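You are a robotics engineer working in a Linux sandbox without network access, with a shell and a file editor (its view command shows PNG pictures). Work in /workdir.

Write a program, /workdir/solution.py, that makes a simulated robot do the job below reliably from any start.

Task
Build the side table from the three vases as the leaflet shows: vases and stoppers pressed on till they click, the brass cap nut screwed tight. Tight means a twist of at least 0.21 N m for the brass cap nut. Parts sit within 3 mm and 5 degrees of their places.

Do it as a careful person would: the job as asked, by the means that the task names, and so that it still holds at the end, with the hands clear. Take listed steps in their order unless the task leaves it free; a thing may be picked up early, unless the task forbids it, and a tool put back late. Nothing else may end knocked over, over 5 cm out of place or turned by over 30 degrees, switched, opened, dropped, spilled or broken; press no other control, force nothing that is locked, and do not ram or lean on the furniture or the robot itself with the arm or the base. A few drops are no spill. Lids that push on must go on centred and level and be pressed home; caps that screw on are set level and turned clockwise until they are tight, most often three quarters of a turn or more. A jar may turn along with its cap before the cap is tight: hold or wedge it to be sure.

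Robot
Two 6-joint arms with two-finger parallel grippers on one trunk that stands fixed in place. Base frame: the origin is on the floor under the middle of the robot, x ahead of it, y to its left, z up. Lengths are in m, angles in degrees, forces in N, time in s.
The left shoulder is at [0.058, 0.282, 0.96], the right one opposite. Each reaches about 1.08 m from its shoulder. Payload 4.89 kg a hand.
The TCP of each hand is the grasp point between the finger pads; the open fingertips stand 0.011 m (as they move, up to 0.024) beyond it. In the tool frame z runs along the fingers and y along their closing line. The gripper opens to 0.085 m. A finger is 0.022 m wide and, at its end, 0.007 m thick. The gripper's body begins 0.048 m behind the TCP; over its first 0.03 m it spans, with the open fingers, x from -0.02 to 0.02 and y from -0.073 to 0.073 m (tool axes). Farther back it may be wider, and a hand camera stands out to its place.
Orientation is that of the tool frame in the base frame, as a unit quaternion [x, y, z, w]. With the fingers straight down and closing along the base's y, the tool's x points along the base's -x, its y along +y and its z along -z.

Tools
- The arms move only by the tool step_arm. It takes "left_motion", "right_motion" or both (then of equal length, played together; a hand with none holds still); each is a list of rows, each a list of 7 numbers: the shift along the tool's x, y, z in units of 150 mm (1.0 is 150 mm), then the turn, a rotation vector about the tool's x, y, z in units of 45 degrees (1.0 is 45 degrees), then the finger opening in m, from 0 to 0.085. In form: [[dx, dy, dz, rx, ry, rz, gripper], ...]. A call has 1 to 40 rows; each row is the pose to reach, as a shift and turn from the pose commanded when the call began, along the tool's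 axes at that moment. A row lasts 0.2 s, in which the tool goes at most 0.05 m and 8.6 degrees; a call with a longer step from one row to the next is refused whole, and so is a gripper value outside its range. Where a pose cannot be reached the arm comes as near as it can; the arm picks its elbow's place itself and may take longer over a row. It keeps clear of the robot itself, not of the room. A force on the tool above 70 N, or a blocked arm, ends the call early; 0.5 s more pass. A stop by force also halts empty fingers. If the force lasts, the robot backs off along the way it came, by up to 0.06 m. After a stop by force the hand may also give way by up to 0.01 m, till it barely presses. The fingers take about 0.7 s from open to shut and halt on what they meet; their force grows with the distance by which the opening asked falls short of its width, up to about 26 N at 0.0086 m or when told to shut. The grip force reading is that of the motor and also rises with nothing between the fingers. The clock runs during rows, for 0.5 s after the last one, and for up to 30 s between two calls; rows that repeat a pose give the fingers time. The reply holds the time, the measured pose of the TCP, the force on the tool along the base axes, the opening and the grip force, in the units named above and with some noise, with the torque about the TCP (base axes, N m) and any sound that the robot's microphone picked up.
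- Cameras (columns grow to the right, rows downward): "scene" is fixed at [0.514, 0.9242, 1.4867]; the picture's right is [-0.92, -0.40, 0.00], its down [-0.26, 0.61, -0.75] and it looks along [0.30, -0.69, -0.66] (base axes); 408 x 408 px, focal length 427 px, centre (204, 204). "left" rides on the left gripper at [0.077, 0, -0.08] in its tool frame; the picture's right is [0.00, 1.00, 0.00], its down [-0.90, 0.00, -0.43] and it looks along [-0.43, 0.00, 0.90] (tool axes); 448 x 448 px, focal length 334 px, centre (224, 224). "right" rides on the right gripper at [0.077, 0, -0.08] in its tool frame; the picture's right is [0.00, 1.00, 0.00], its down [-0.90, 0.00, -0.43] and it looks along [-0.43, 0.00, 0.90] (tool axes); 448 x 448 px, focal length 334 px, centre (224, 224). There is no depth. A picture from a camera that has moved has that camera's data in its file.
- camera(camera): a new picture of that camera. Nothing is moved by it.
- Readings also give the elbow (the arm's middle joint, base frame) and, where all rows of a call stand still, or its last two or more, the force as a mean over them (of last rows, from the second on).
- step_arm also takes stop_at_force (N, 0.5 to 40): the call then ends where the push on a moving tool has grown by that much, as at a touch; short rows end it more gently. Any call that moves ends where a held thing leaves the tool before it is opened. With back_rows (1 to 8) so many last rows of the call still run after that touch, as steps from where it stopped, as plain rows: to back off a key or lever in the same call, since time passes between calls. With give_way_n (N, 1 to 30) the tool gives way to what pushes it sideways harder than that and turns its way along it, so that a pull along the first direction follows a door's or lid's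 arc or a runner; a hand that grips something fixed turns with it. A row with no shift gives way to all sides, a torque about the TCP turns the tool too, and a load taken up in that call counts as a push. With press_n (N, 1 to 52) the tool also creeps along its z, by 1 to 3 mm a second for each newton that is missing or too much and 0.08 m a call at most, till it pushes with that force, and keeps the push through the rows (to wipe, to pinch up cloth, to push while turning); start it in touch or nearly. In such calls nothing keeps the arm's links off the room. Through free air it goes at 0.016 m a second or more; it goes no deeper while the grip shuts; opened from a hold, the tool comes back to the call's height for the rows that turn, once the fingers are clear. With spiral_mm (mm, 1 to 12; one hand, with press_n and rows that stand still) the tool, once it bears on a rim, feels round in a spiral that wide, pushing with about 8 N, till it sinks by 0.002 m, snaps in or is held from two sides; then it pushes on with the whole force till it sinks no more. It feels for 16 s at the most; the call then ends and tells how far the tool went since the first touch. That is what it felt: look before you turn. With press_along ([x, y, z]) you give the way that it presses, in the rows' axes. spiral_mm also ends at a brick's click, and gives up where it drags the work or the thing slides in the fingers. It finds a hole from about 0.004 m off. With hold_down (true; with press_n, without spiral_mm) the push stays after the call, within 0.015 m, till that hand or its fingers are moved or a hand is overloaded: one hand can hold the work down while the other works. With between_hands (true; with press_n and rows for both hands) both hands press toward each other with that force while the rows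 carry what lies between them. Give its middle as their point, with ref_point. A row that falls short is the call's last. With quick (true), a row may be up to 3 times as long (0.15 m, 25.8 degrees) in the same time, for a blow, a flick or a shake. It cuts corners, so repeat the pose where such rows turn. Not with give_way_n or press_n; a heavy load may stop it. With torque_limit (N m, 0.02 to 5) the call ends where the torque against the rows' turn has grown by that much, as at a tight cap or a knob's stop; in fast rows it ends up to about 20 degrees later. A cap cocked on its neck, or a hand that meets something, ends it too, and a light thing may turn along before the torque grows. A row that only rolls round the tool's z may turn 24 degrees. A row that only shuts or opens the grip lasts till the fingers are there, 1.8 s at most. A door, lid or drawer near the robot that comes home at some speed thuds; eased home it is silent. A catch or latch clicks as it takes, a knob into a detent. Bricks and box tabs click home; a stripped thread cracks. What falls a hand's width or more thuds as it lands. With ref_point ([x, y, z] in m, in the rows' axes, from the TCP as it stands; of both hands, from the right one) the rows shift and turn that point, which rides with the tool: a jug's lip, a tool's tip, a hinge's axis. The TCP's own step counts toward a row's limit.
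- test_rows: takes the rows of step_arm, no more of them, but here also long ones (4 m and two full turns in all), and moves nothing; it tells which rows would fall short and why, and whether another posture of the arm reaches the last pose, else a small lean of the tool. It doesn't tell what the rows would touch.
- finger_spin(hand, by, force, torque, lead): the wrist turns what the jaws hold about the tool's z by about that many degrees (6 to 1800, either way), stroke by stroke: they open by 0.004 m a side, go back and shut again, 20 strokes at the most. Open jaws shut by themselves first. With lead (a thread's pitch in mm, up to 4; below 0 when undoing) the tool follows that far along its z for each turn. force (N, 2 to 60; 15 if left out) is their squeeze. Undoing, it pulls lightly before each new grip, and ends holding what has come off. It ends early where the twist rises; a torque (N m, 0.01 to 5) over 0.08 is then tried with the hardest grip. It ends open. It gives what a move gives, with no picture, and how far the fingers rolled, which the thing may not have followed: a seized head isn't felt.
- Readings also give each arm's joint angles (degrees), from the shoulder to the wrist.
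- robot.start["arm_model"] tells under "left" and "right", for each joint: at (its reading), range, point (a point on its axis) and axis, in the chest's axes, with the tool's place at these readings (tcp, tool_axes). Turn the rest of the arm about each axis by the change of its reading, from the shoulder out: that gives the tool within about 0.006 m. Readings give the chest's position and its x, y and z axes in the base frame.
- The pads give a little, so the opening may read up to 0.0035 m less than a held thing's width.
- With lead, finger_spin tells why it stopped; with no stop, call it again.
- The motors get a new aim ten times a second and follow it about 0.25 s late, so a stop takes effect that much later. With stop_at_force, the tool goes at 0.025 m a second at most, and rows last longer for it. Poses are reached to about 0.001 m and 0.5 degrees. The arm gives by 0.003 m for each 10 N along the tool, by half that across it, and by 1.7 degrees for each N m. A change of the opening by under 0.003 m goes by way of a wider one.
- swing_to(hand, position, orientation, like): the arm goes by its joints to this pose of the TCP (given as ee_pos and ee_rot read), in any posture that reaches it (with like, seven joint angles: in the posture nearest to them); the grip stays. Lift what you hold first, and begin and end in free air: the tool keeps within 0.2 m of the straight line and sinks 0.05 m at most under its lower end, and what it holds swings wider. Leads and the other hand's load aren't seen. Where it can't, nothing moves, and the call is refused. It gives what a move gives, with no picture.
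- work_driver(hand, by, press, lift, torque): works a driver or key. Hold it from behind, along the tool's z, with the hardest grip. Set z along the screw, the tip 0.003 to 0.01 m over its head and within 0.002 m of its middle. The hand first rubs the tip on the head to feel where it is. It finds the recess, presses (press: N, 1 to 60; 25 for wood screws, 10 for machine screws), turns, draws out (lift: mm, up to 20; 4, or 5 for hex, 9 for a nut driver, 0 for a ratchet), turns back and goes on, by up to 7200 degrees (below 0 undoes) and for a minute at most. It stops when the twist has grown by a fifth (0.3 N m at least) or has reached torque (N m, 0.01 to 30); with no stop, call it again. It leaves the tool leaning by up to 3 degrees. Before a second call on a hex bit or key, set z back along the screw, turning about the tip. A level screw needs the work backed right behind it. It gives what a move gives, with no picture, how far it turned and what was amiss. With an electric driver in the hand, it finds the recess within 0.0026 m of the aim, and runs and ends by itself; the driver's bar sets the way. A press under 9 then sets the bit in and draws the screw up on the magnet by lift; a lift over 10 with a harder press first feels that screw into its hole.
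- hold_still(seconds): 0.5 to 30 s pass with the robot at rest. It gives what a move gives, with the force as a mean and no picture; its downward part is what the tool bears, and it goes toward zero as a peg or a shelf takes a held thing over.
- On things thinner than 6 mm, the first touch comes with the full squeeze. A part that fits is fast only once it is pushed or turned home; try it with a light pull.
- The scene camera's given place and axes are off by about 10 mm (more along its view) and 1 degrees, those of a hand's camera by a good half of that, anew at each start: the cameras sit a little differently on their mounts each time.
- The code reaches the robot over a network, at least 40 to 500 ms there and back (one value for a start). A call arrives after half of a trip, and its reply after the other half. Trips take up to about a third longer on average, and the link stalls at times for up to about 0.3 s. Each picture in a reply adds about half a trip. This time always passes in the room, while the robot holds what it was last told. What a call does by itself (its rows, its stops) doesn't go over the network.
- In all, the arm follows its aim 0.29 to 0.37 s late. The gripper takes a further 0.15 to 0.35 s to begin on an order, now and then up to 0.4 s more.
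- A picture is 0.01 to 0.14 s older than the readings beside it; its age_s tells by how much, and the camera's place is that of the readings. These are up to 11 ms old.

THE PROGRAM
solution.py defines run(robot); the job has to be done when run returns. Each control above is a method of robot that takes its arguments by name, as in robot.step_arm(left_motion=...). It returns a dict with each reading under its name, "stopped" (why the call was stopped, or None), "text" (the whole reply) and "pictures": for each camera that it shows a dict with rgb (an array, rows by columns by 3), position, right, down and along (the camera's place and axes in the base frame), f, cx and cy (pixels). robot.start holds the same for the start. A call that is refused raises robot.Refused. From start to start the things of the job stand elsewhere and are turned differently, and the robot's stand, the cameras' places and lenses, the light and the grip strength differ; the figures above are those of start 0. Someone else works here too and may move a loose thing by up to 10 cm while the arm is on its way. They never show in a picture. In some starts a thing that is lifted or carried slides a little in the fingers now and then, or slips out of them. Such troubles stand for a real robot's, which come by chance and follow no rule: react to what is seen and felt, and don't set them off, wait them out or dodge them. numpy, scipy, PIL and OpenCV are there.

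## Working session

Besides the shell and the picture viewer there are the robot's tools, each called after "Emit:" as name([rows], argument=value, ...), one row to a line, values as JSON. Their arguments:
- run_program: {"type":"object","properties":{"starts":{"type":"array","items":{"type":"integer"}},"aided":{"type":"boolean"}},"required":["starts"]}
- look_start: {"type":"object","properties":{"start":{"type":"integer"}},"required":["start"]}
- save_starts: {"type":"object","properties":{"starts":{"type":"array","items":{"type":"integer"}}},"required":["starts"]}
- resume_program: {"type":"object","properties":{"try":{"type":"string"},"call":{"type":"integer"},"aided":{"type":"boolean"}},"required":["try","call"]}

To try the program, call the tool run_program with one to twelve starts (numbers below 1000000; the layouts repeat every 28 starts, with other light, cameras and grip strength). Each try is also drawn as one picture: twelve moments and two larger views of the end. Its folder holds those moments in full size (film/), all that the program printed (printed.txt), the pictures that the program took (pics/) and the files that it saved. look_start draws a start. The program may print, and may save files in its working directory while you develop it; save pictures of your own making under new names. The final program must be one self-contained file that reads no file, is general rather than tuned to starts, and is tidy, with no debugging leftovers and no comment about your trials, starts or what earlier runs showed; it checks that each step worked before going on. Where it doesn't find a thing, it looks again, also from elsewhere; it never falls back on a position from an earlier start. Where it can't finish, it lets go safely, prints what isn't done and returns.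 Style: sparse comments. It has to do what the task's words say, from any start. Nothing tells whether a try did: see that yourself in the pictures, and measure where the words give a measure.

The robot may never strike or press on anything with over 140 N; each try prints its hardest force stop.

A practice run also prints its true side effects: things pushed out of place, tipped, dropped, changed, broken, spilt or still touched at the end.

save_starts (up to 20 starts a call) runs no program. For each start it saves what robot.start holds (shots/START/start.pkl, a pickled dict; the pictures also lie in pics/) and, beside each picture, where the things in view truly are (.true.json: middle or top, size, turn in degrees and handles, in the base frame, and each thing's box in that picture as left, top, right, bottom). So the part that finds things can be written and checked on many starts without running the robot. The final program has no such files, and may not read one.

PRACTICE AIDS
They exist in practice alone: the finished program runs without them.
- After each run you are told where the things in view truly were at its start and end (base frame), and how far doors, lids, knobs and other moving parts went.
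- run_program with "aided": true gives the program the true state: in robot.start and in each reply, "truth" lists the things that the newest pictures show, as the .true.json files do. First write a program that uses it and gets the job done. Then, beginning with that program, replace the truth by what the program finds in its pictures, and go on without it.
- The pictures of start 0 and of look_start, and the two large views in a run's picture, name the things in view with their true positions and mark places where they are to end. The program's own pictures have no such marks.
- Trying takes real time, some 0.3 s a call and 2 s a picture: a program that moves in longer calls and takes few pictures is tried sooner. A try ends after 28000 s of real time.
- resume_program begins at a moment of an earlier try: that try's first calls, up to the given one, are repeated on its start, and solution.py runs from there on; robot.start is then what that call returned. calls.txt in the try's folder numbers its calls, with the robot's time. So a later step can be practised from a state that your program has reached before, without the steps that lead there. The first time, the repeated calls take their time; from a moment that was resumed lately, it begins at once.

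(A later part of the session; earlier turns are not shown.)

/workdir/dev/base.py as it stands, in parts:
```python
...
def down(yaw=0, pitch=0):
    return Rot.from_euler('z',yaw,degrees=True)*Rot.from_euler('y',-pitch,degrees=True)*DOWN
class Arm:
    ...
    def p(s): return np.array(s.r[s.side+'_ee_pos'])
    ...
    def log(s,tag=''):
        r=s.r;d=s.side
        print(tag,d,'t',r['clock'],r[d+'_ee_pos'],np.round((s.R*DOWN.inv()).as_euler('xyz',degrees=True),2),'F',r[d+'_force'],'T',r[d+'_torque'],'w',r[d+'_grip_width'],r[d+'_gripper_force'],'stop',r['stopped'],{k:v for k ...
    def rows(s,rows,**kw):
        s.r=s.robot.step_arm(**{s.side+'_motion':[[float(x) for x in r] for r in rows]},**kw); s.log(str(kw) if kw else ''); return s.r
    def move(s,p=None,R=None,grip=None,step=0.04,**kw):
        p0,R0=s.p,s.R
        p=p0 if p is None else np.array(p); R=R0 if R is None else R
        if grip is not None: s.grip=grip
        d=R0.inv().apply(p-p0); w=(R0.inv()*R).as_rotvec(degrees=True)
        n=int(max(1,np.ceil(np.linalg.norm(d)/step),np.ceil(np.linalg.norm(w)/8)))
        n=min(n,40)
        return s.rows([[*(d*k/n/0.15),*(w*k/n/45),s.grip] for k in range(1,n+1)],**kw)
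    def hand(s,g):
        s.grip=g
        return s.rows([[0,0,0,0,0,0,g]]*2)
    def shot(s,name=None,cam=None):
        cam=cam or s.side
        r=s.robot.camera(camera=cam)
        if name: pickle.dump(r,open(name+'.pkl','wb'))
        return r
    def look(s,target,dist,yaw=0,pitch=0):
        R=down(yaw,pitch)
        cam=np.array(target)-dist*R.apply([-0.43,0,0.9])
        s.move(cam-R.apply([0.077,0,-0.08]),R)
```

View /workdir/view/a.png

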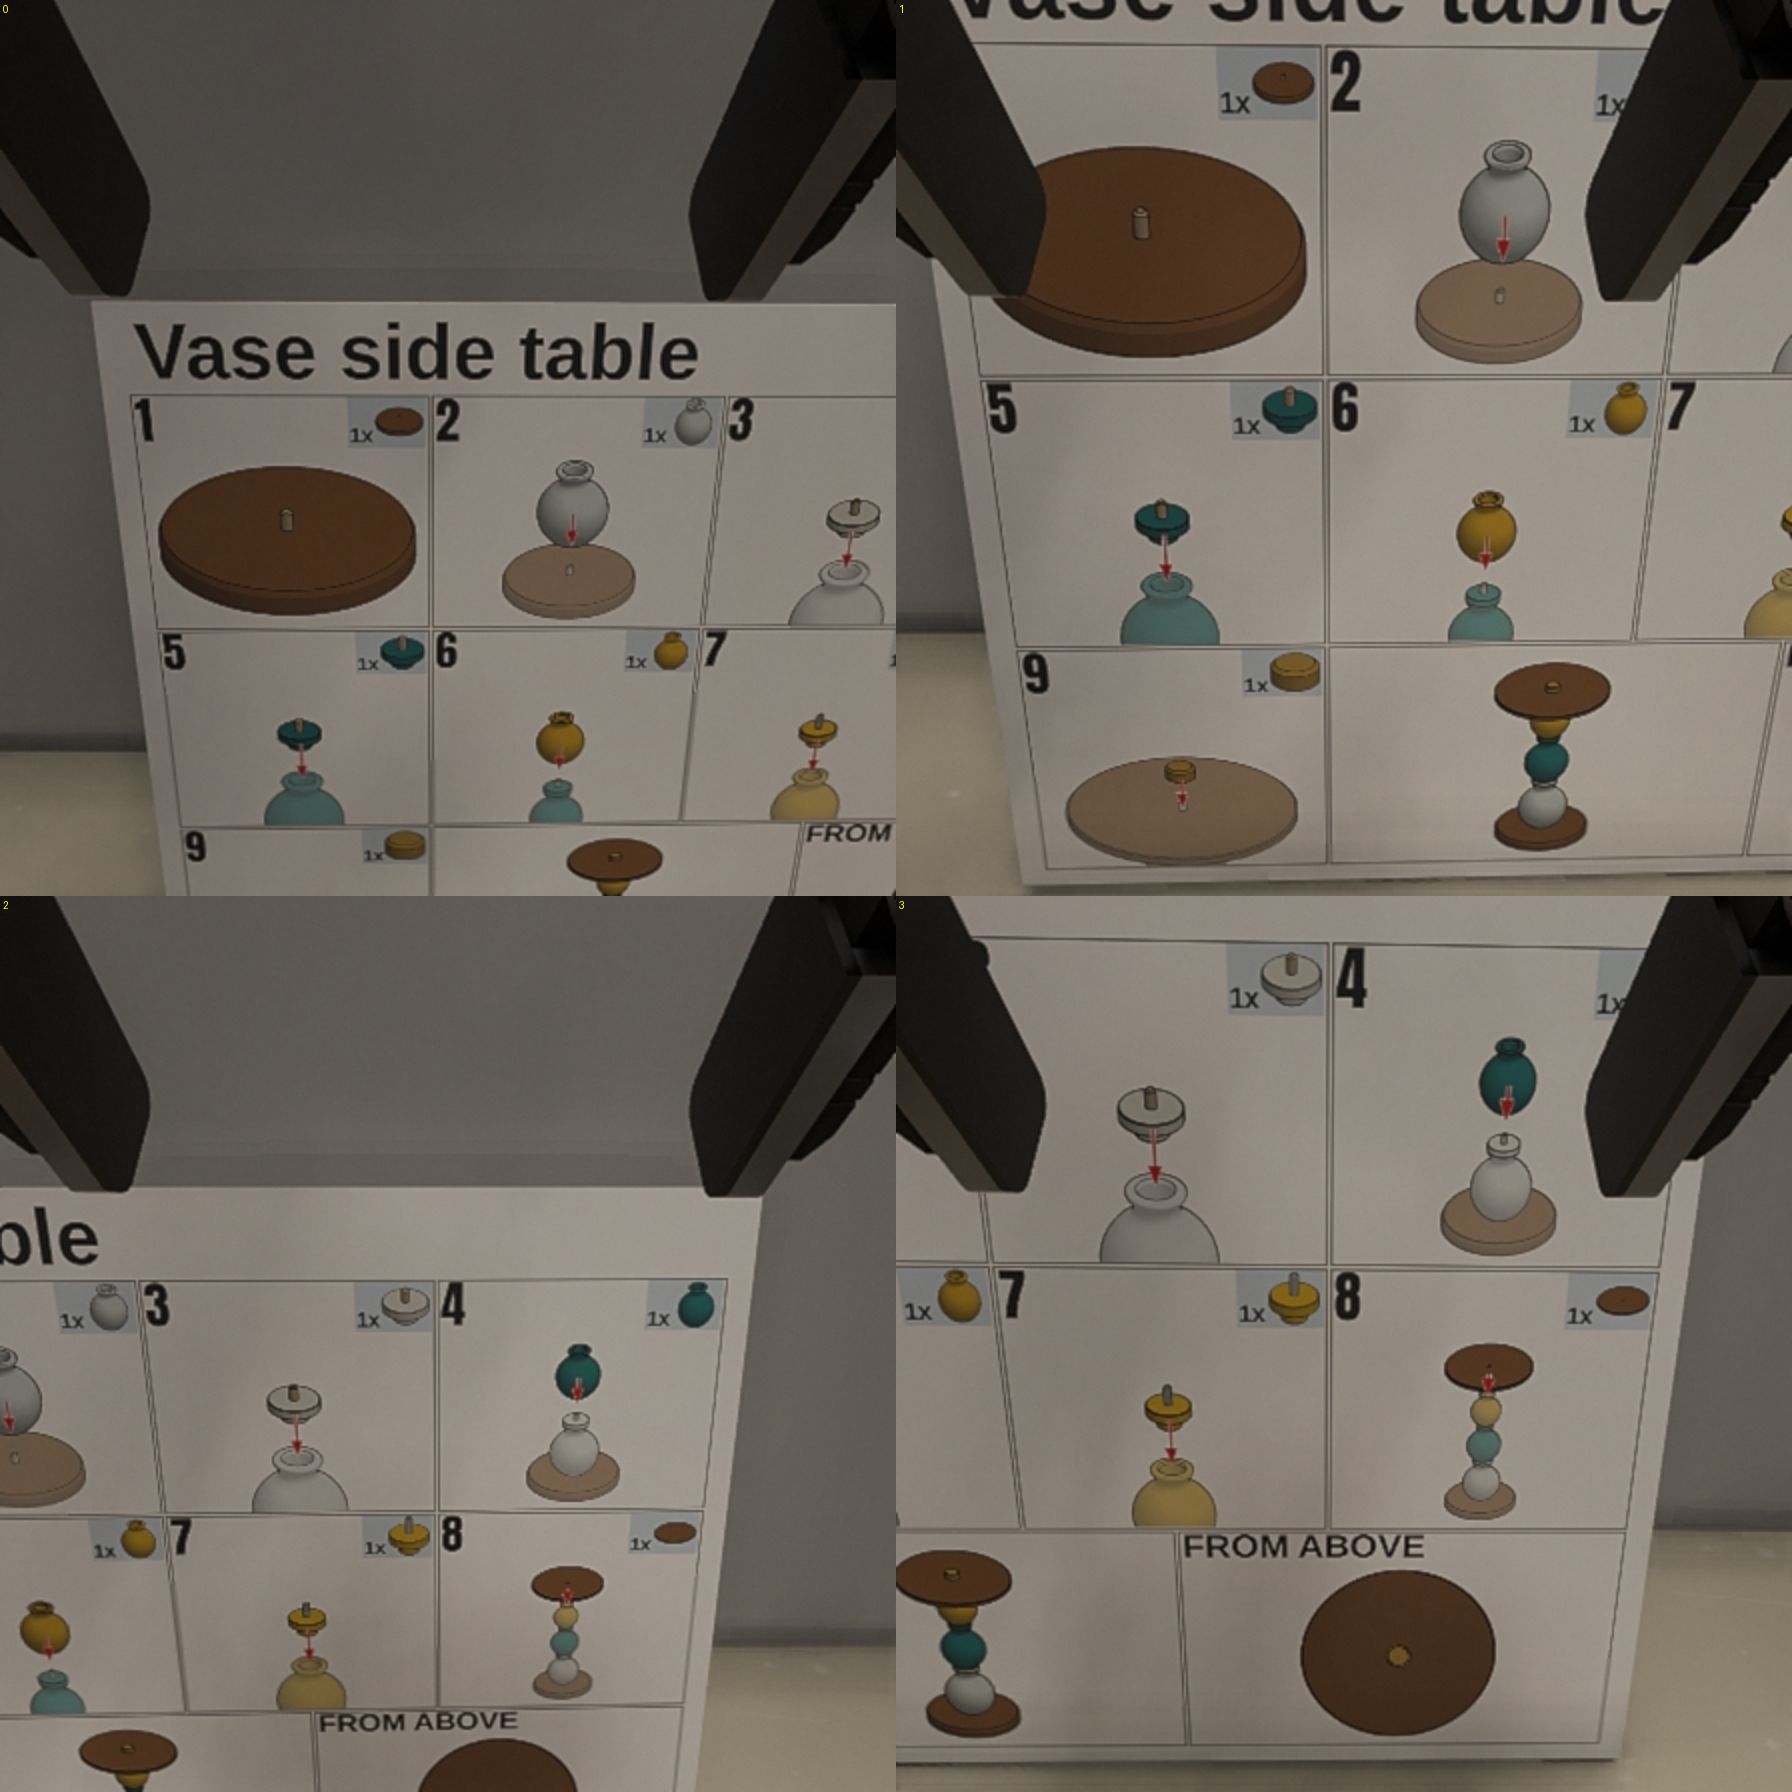

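View /workdir/view/b.png

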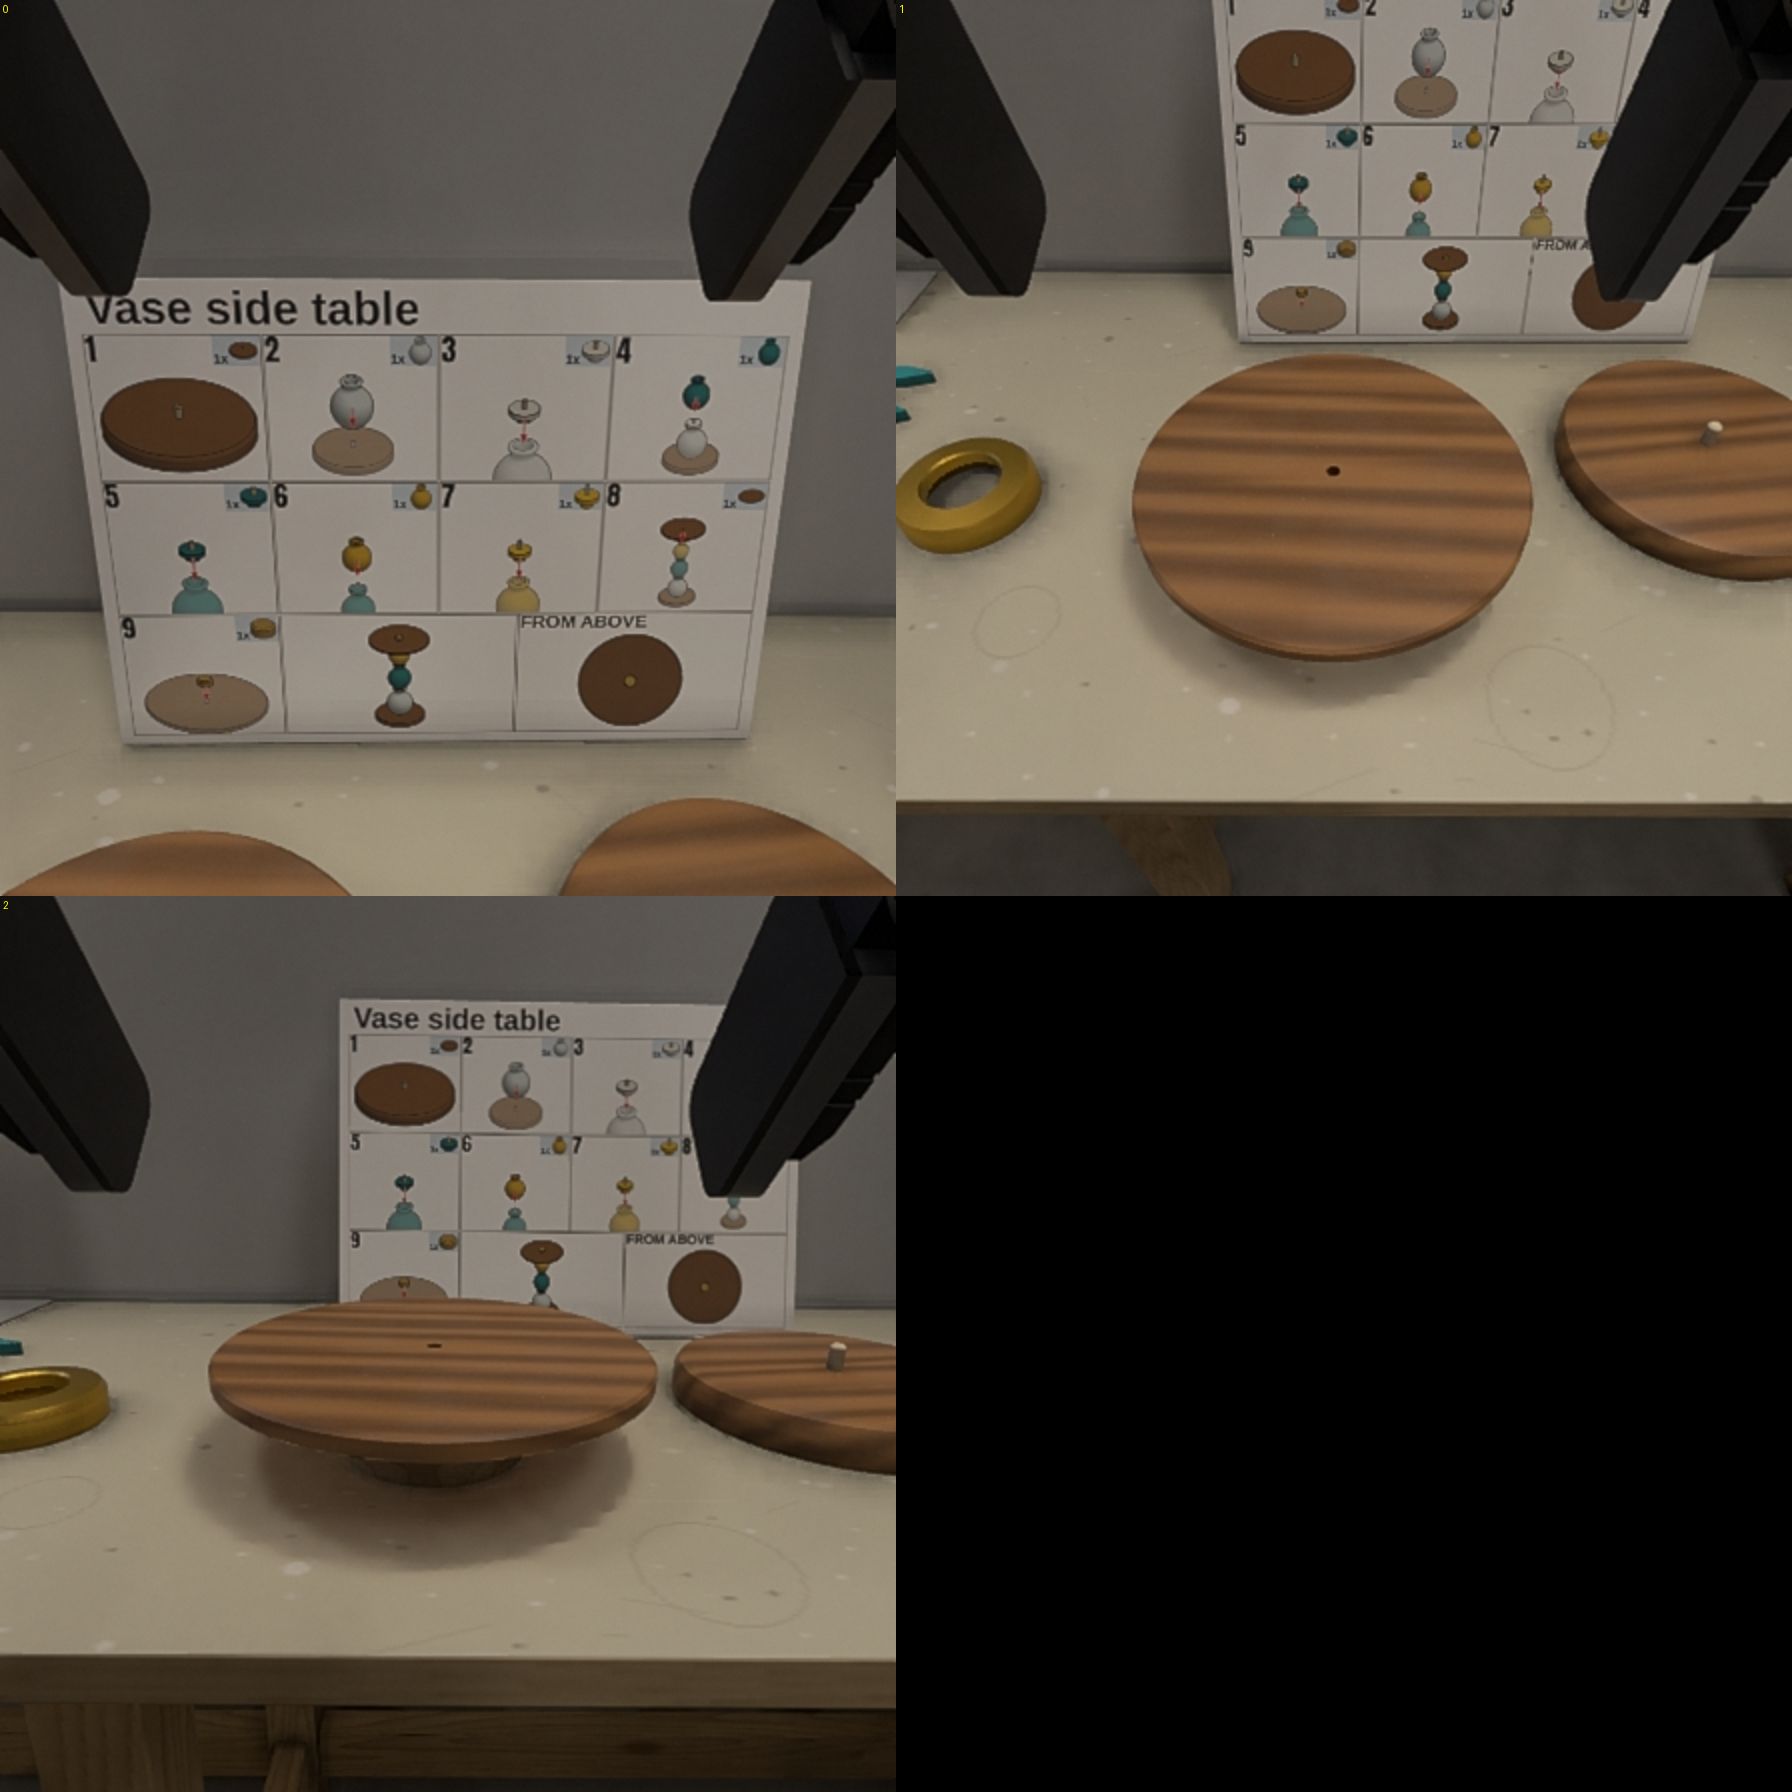

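View /workdir/view/c.png

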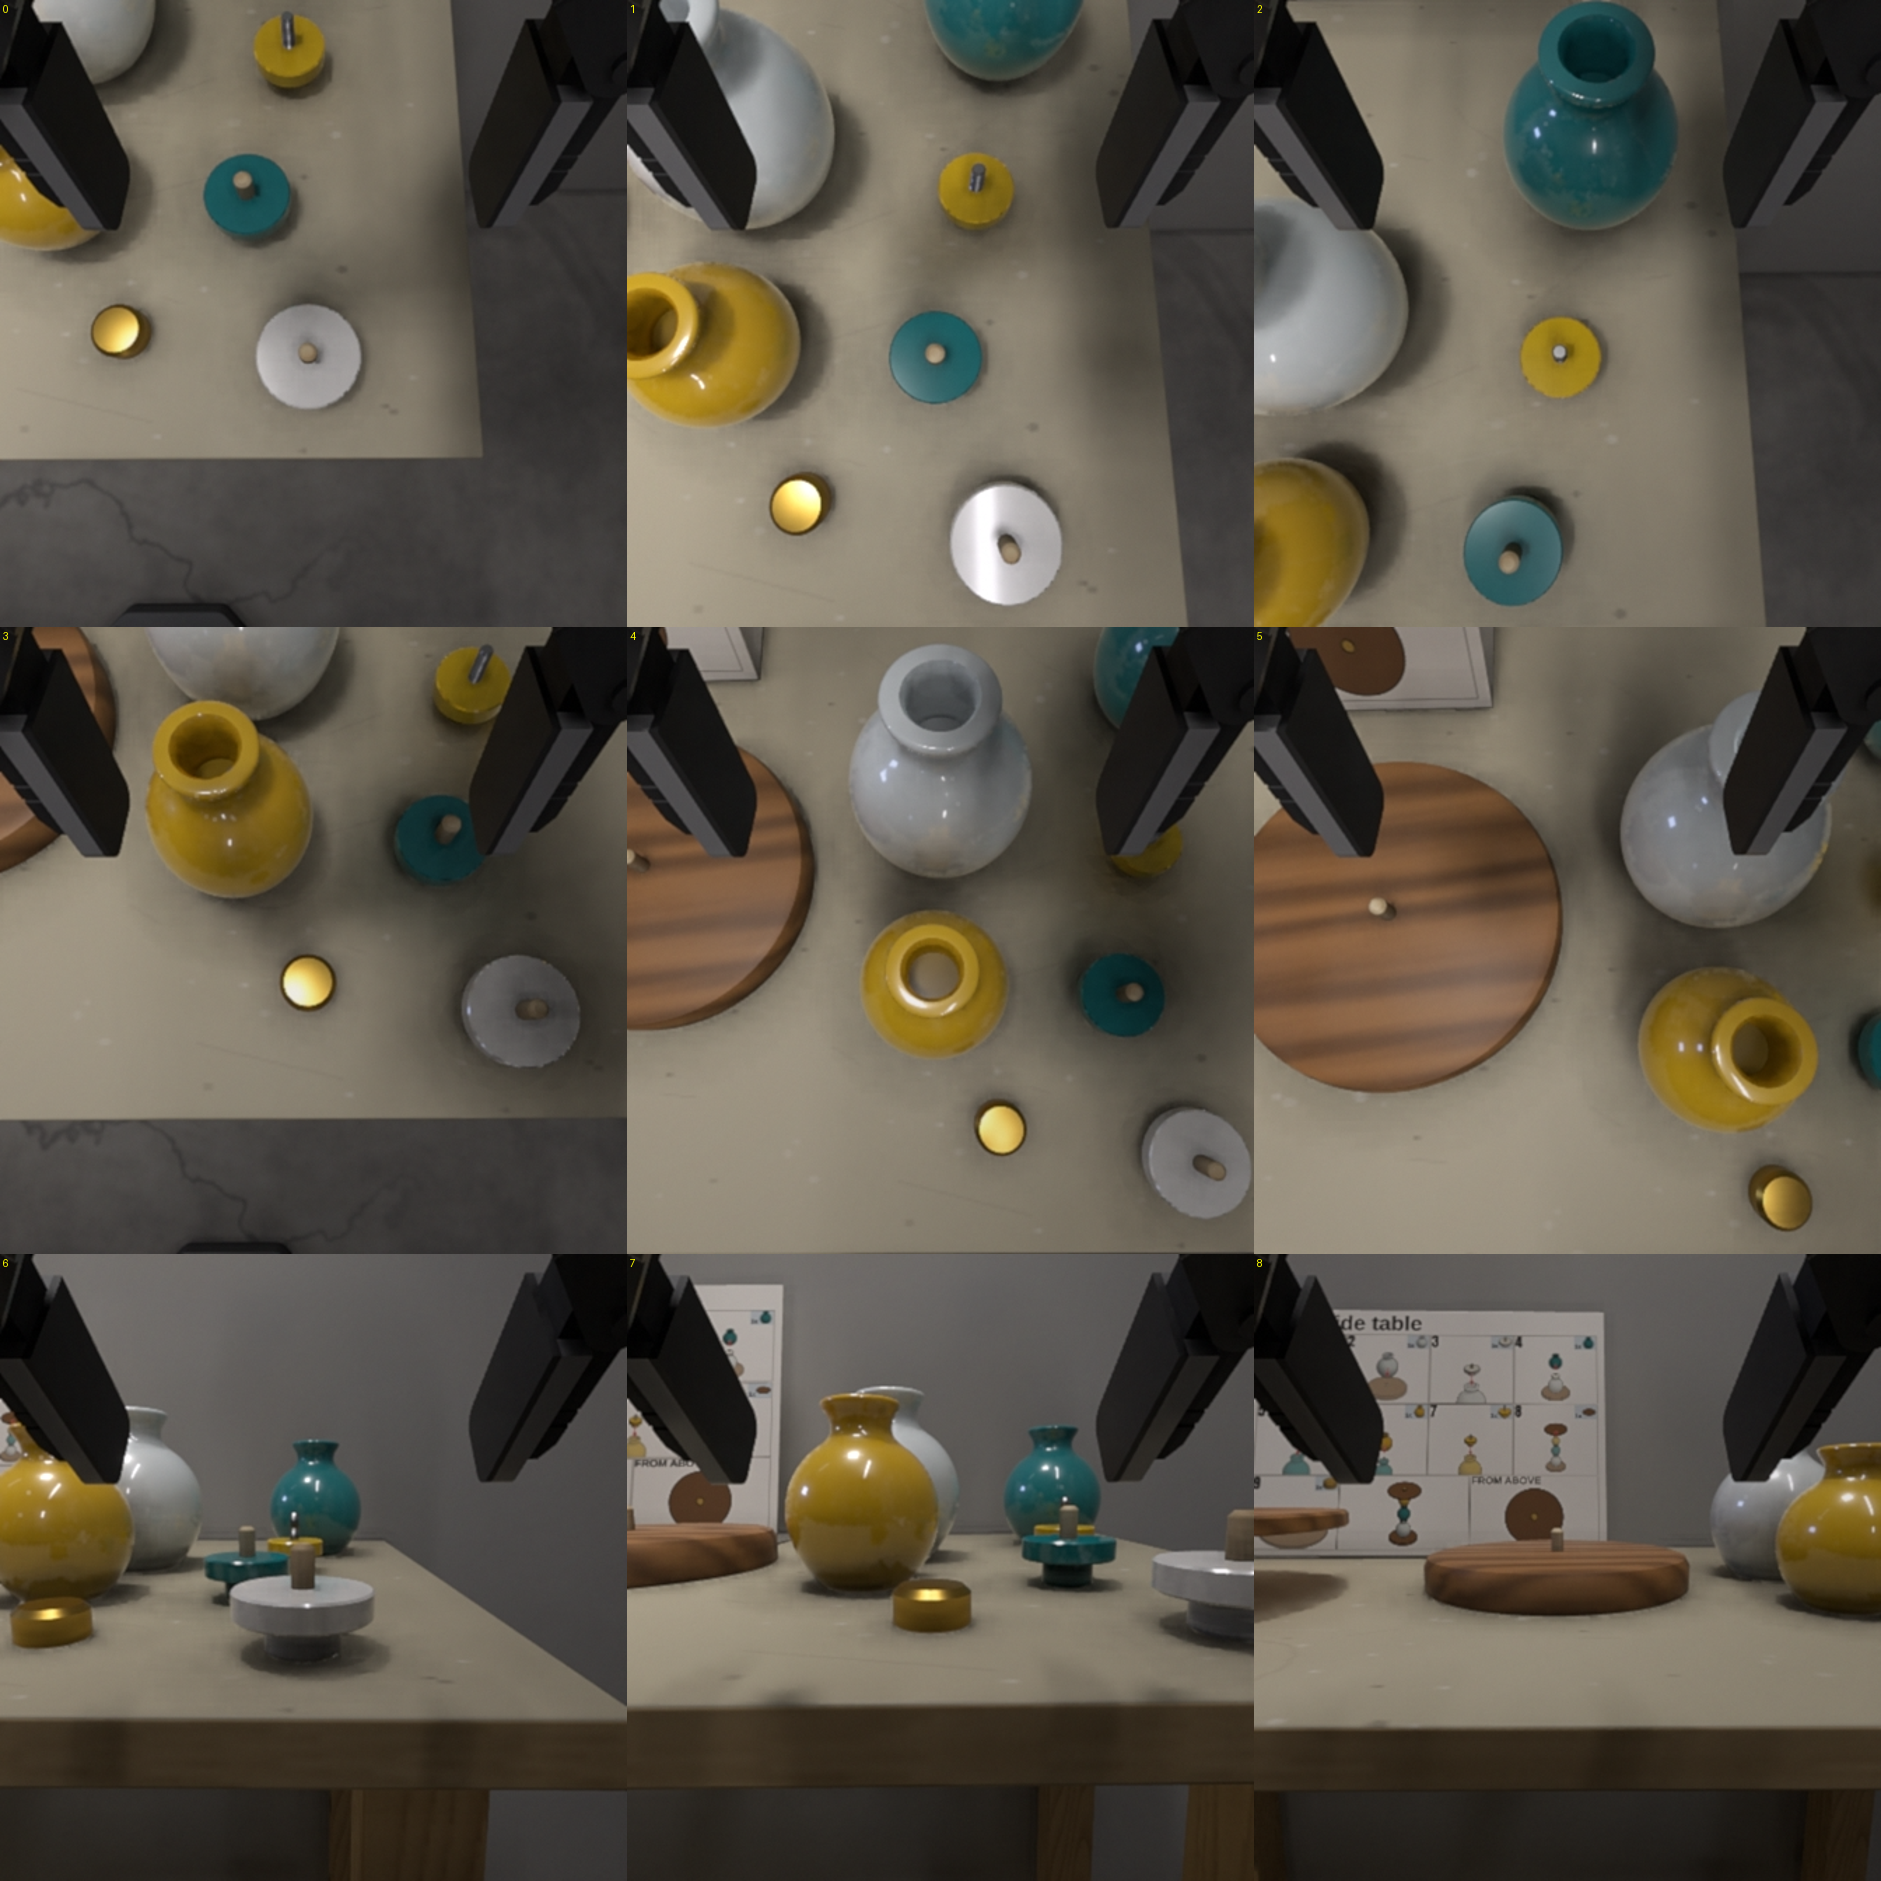

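```bash
cd /workdir; cat > dev/rect.py <<'E'
import pickle,numpy as np,cv2,sys
from PIL import Image
def proj(p,X):
    d=X-p['position']; z=d@p['along']
    return np.stack([p['cx']+p['f']*(d@p['right'])/z-0.5,p['cy']+p['f']*(d@p['down'])/z-0.5],-1)
def rect(p,c,w,h,s):
    c=np.array(c); v=c-p['position']; v[2]=0; v/=np.linalg.norm(v); u=np.array([v[1],-v[0],0])
    a=np.arange(-w*s,w*s)/s/1000; b=np.arange(h*s,-10*s,-1)/s/1000
    X=c+a[None,:,None]*u+b[:,None,None]*np.array([0,0,1.])
    uv=proj(p,X).astype(np.float32)
    im=cv2.remap(p['rgb'],uv[...,0],uv[...,1],cv2.INTER_CUBIC)
    im=np.clip(im*1.5,0,255).astype(np.uint8)
    for k in range(0,2*w,10): im[::4,k*s]=(255,0,0) if k==w else (255,255,255)
    for k in range(0,h+10,10): im[k*s,::4]=(255,0,0) if k==h else (255,255,255)
    return im
if __name__=='__main__':
    L=lambda n: pickle.load(open(f'runs/003_start1/{n}.pkl','rb'))['pictures']['right']
    a=rect(L('brass_cap_nut_side'),[0.735,-0.115,0.74],50,110,7)
    b=rect(L('white_stopper_side'),[0.633,-0.267,0.74],40,50,7)
    c=rect(L('brass_cap_nut_side'),[0.73,-0.231,0.74],40,50,7)
    Image.fromarray(np.hstack([a,np.vstack([b,c])])).save('view/a.png')
E
python3 dev/rect.py
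```

```text
(no output)
```

View /workdir/view/a.png

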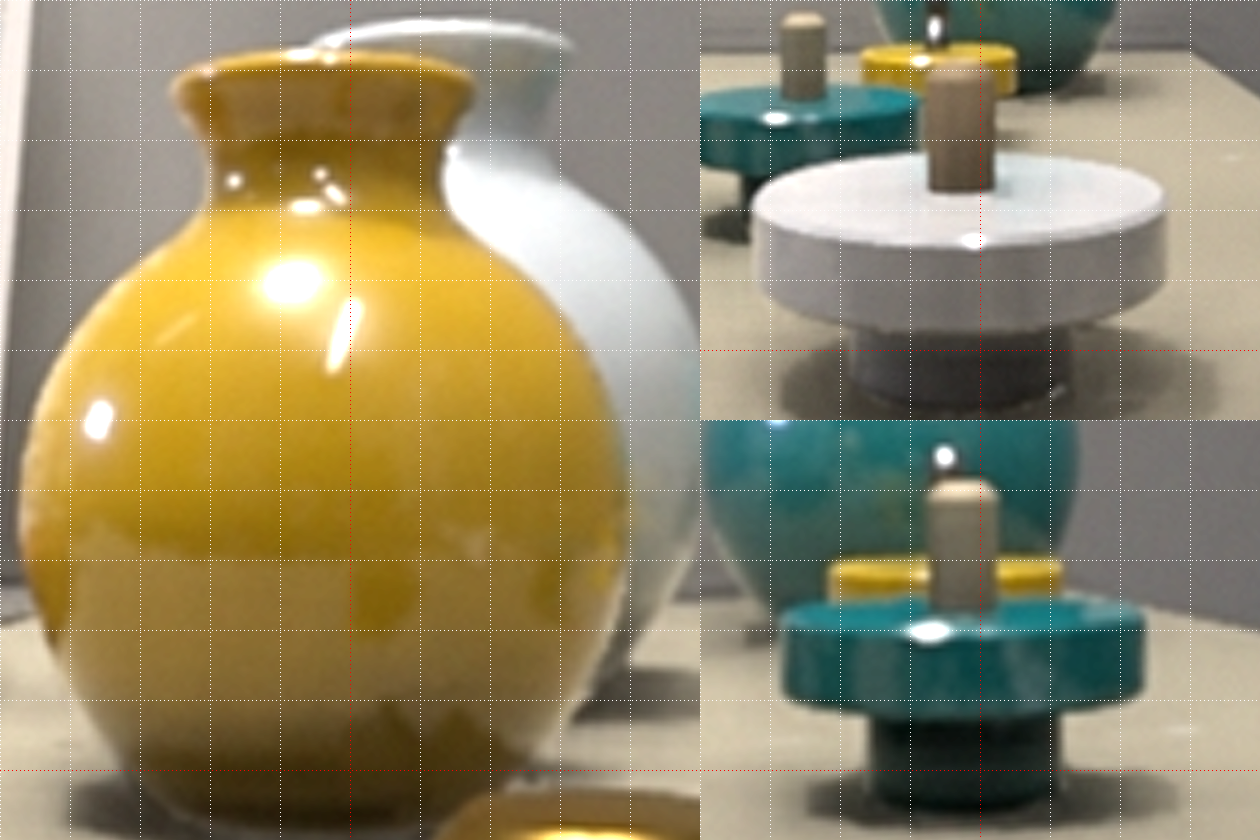

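View /workdir/runs/003_start1/film.png

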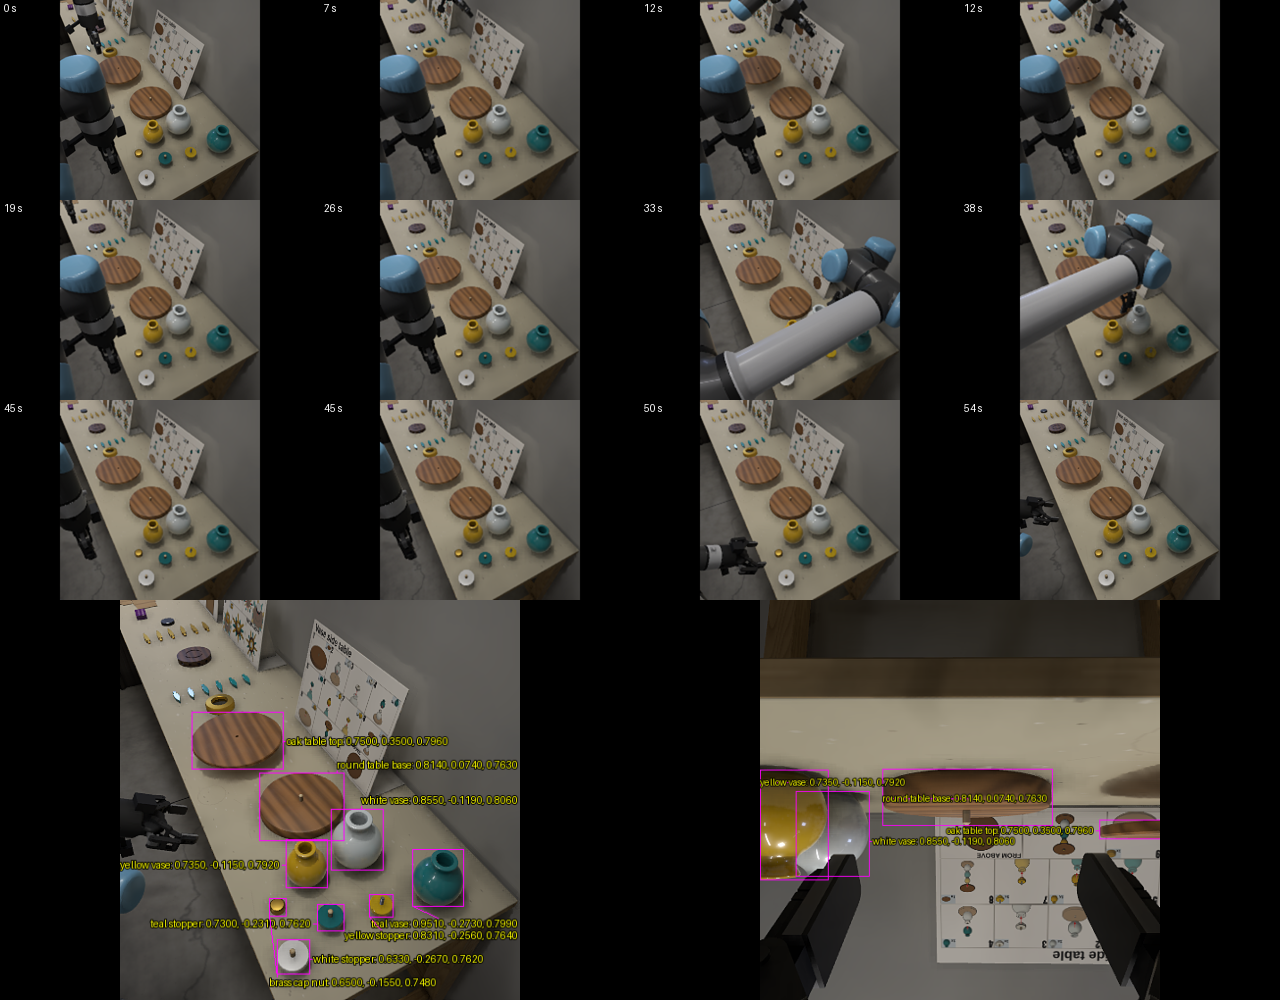

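```bash
cd /workdir; cat >> dev/base.py <<'E'
def pose(yaw,tilt,flip=True):
    R=down(yaw,tilt)
    return R*Rot.from_euler('z',180,degrees=True) if flip else R
def ik(side,p,R):
    M=R.as_matrix(); x,z=M[:,0].copy(),M[:,2].copy(); p=np.array(p,float)
    if side=='left':
        for v in (x,z,p): v[1]*=-1
    W=p-0.242*z-[0.06,-0.42,0.96]
    q1=np.arctan2(W[1],W[0])-np.arcsin(0.134/np.hypot(*W[:2]))
    er=np.array([np.cos(q1),np.sin(q1),0]); el=np.array([-np.sin(q1),np.cos(q1),0])
    a=np.cross(z,el); a/=np.linalg.norm(a)
    P=W-0.1*a; r,h=P@er,P[2]; d=np.hypot(r,h)
    c=(d*d-.425**2-.392**2)/(2*.425*.392)
    q3=np.arccos(np.clip(c,-1,1)); q2=np.arctan2(r,h)-np.arctan2(.392*np.sin(q3),.425+.392*np.cos(q3))
    q4=q2+q3+np.arctan2(a[2],a@er); q5=np.arccos(z@el)
    q6=np.arctan2(np.cross(-a,x)@z,-a@x)
    return np.round(np.degrees([q1,q2,0,q3,q4,q5,q6]),1),round(0.817-d,4)
def radial(side,p):
    s=1 if side=='right' else -1
    d=np.array([p[0]-0.06,s*p[1]+0.42])
    return s*np.degrees(np.arctan2(d[1],d[0])-np.arcsin(0.134/np.linalg.norm(d)))
def swing(A,p,R):
    q,m=ik(A.side,p,R); print('ik',q,m)
    A.r=A.robot.swing_to(hand=A.side,position=[float(v) for v in p],orientation=[float(v) for v in R.as_quat()],like=[float(v) for v in q]); A.log('swing'); print(A.r[A.side+'_joint angles'])
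def truth(r,*names):
    for t in r['truth']:
        if t['name'] in names: print('   TRUE',t['name'],t['centre'],'yaw',t['yaw'],'tilt',t['tilt'],t['foot_top_z'])
Z=np.array([0,0,1.])
E
sed -i "s/not k.startswith(('left_','right_','chest'))/not k.startswith(('left_','right_','chest')) and 'joints allow' not in k/" dev/base.py
cat dev/base.py > solution.py; cat >> solution.py <<'E'
def run(robot):
    T={t['name']:np.array(t['centre']) for t in robot.start['truth']}
    L=Arm(robot,'left');R=Arm(robot,'right')
    b=T['round table base']; v=T['white vase']
    L.look([b[0],b[1],0.85],0.33,-50,40)
    g=np.array([v[0],v[1],0.872-0.006])
    Rg=pose(radial('right',g)-15,55)
    swing(R,g+0.12*Z,Rg)
    R.shot('a0')
    R.move(g+0.05*Z,Rg); R.move(g+0.05*Z,Rg); R.move(g+0.05*Z,Rg); print(g+0.05*Z)
    R.shot('a1')
    R.move(g,Rg,step=0.015); R.move(g,Rg)
    R.shot('a2')
    R.hand(0.0)
    truth(R.shot('a3'),'white vase')
    R.move(g+0.15*Z,Rg,step=0.02)
    R.r=robot.hold_still(seconds=1); R.log()
    truth(R.shot('a4'),'white vase')
    t=np.array([b[0],b[1],0.786+0.126+0.005])
    Rt=pose(radial('right',t)-15,55); print(ik('right',t,Rt),t)
    R.move(t+0.08*Z,Rt,step=0.02)
    R.move(t,Rt,step=0.02);R.move(t,Rt)
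    truth(R.shot('a5'),'white vase','round table base'); L.shot('l5')
    R.move(t-0.03*Z,Rt,step=0.002,stop_at_force=5)
    print(R.r['text'])
    truth(R.shot('a6'),'white vase','round table base'); L.shot('l6')
    d=R.R.inv().apply(-Z)*0.002/0.15
    for k in range(12):
        R.rows([[*d,0,0,0,0]]*4)
        if R.r['right_force'][2]>40: break
    truth(R.shot('a7'),'white vase','round table base'); L.shot('l7')
E
```

```text
(no output)
```

Emit:
run_program(starts=[1], aided=true)

```text
start 1: the program ran to its end; ended at 63 s after 37 calls; force stops 0; side effects: vt vase1 is still touched; picture: runs/004_start1/film.png
truly, at the start (base frame, m): round table base middle [0.814, 0.074, 0.763], turned -81.0 degrees; oak table top middle [0.75, 0.35, 0.796], turned -90.0 degrees; white vase middle [0.855, -0.119, 0.806], turned -93.0 degrees; white stopper middle [0.633, -0.267, 0.762], turned -35.0 degrees; teal vase middle [0.951, -0.273, 0.799], turned 118.0 degrees; teal stopper middle [0.73, -0.231, 0.762], turned 149.0 degrees; yellow vase middle [0.735, -0.115, 0.792], turned -90.0 degrees; yellow stopper middle [0.831, -0.256, 0.764], turned 33.0 degrees; brass cap nut middle [0.65, -0.155, 0.748], turned 43.0 degrees; leaflet middle [1.029, 0.231, 0.887], turned -89.0 degrees; gold bezel middle [0.775, 0.61, 0.752], turned -90.0 degrees
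truly, at the end (base frame, m): round table base middle [0.814, 0.074, 0.763], turned -81.0 degrees; oak table top middle [0.75, 0.35, 0.796], turned -90.0 degrees; white vase middle [0.814, 0.074, 0.834], turned -80.0 degrees; white stopper middle [0.633, -0.267, 0.762], turned -35.0 degrees; teal vase middle [0.951, -0.273, 0.799], turned 118.0 degrees; teal stopper middle [0.73, -0.231, 0.762], turned 149.0 degrees; yellow vase middle [0.735, -0.115, 0.792], turned -90.0 degrees; yellow stopper middle [0.831, -0.256, 0.764], turned 33.0 degrees; brass cap nut middle [0.65, -0.155, 0.748], turned 43.0 degrees; leaflet middle [1.029, 0.231, 0.887], turned -89.0 degrees
4]
right_grip_width: 0.0555
right_gripper_force: 35.9
right_joint angles: [28.8, 55.4, 0.0, 74.3, 183.6, 105.3, -169.0]
right_elbow: [0.3636, -0.2452, 1.2033]
right joints allow a turn about the tool's z of: [340.0, 0.0]
chest position: [0.0002, 0.0001, 0.96]
chest axes: [[1.0, 0.0, -0.0001], [0.0, 1.0, 0.0], [0.0001, 0.0, 1.0]]
heard: snap
stopped in row 15 (right hand): the force on the tool changed by as much as was asked; the commanded pose now lies on the row's line, as far along as the tool got
   TRUE round table base [0.814, 0.074, 0.763] yaw -81.0 tilt 0 [0.74, 0.786]
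   TRUE white vase [0.814, 0.074, 0.834] yaw -80.0 tilt 0 [0.768, 0.9]
 right t 40.8 [0.8143, 0.074, 0.8937] [-1.0000e-01  5.5400e+01 -1.7008e+02] F [2.0, -0.2, -3.7] T [0.12, 0.05, 0.0] w 0.0555 36.7 stop None {}
 right t 42.7 [0.8143, 0.074, 0.8937] [-1.0000e-01  5.5400e+01 -1.7008e+02] F [2.7, -1.3, 3.0] T [0.06, 0.03, 0.01] w 0.0555 36.3 stop None {}
 right t 44.5 [0.8142, 0.0741, 0.8937] [-9.0000e-02  5.5500e+01 -1.7007e+02] F [2.9, -2.3, 6.0] T [0.12, 0.1, 0.04] w 0.0555 36.5 stop None {}
 right t 46.5 [0.8142, 0.0741, 0.8937] [-6.0000e-02  5.5650e+01 -1.7004e+02] F [2.0, -2.6, 8.6] T [0.03, 0.03, 0.02] w 0.0555 36.4 stop None {}
 right t 48.5 [0.8142, 0.0741, 0.8937] [-2.0000e-02  5.5910e+01 -1.7001e+02] F [2.9, -1.2, 12.4] T [0.04, 0.04, 0.02] w 0.0555 36.7 stop None {}
 right t 50.4 [0.8142, 0.0741, 0.8936] [-1.000e-02  5.601e+01 -1.700e+02] F [1.7, -3.1, 14.9] T [0.0, 0.03, 0.0] w 0.0555 36.7 stop None {}
 right t 52.3 [0.8142, 0.0741, 0.8936] [  -0.     56.06 -169.99] F [-0.1, -2.3, 18.4] T [-0.04, 0.01, 0.03] w 0.0555 37.0 stop None {}
 right t 54.2 [0.8142, 0.0742, 0.8936] [-1.4000e-01  5.6330e+01 -1.7005e+02] F [2.0, -2.2, 21.7] T [-0.01, 0.0, 0.06] w 0.0555 36.8 stop None {}
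 right t 56.2 [0.8138, 0.0744, 0.893] [-4.0000e-02  5.6420e+01 -1.7013e+02] F [2.3, -3.0, 24.5] T [-0.01, 0.01, 0.05] w 0.0555 37.0 stop None {}
 right t 58.1 [0.8138, 0.0744, 0.8915] [  -0.31   56.44 -170.14] F [3.1, 0.9, 24.7] T [-0.03, 0.04, -0.03] w 0.0555 36.6 stop None {}
 right t 60.1 [0.8138, 0.0743, 0.8896] [  -0.22   56.43 -170.23] F [0.2, -2.0, 23.3] T [-0.01, 0.01, 0.01] w 0.0555 36.7 stop None {}
 right t 62.0 [0.8139, 0.0743, 0.8886] [-4.0000e-02  5.6420e+01 -1.7013e+02] F [1.9, -3.7, 26.4] T [-0.1, 0.02, 0.01] w 0.0555 36.9 stop None {}
   TRUE round table base [0.814, 0.074, 0.763] yaw -81.0 tilt 0 [0.74, 0.786]
   TRUE white vase [0.814, 0.074, 0.834] yaw -80.0 tilt 0 [0.768, 0.9]
```

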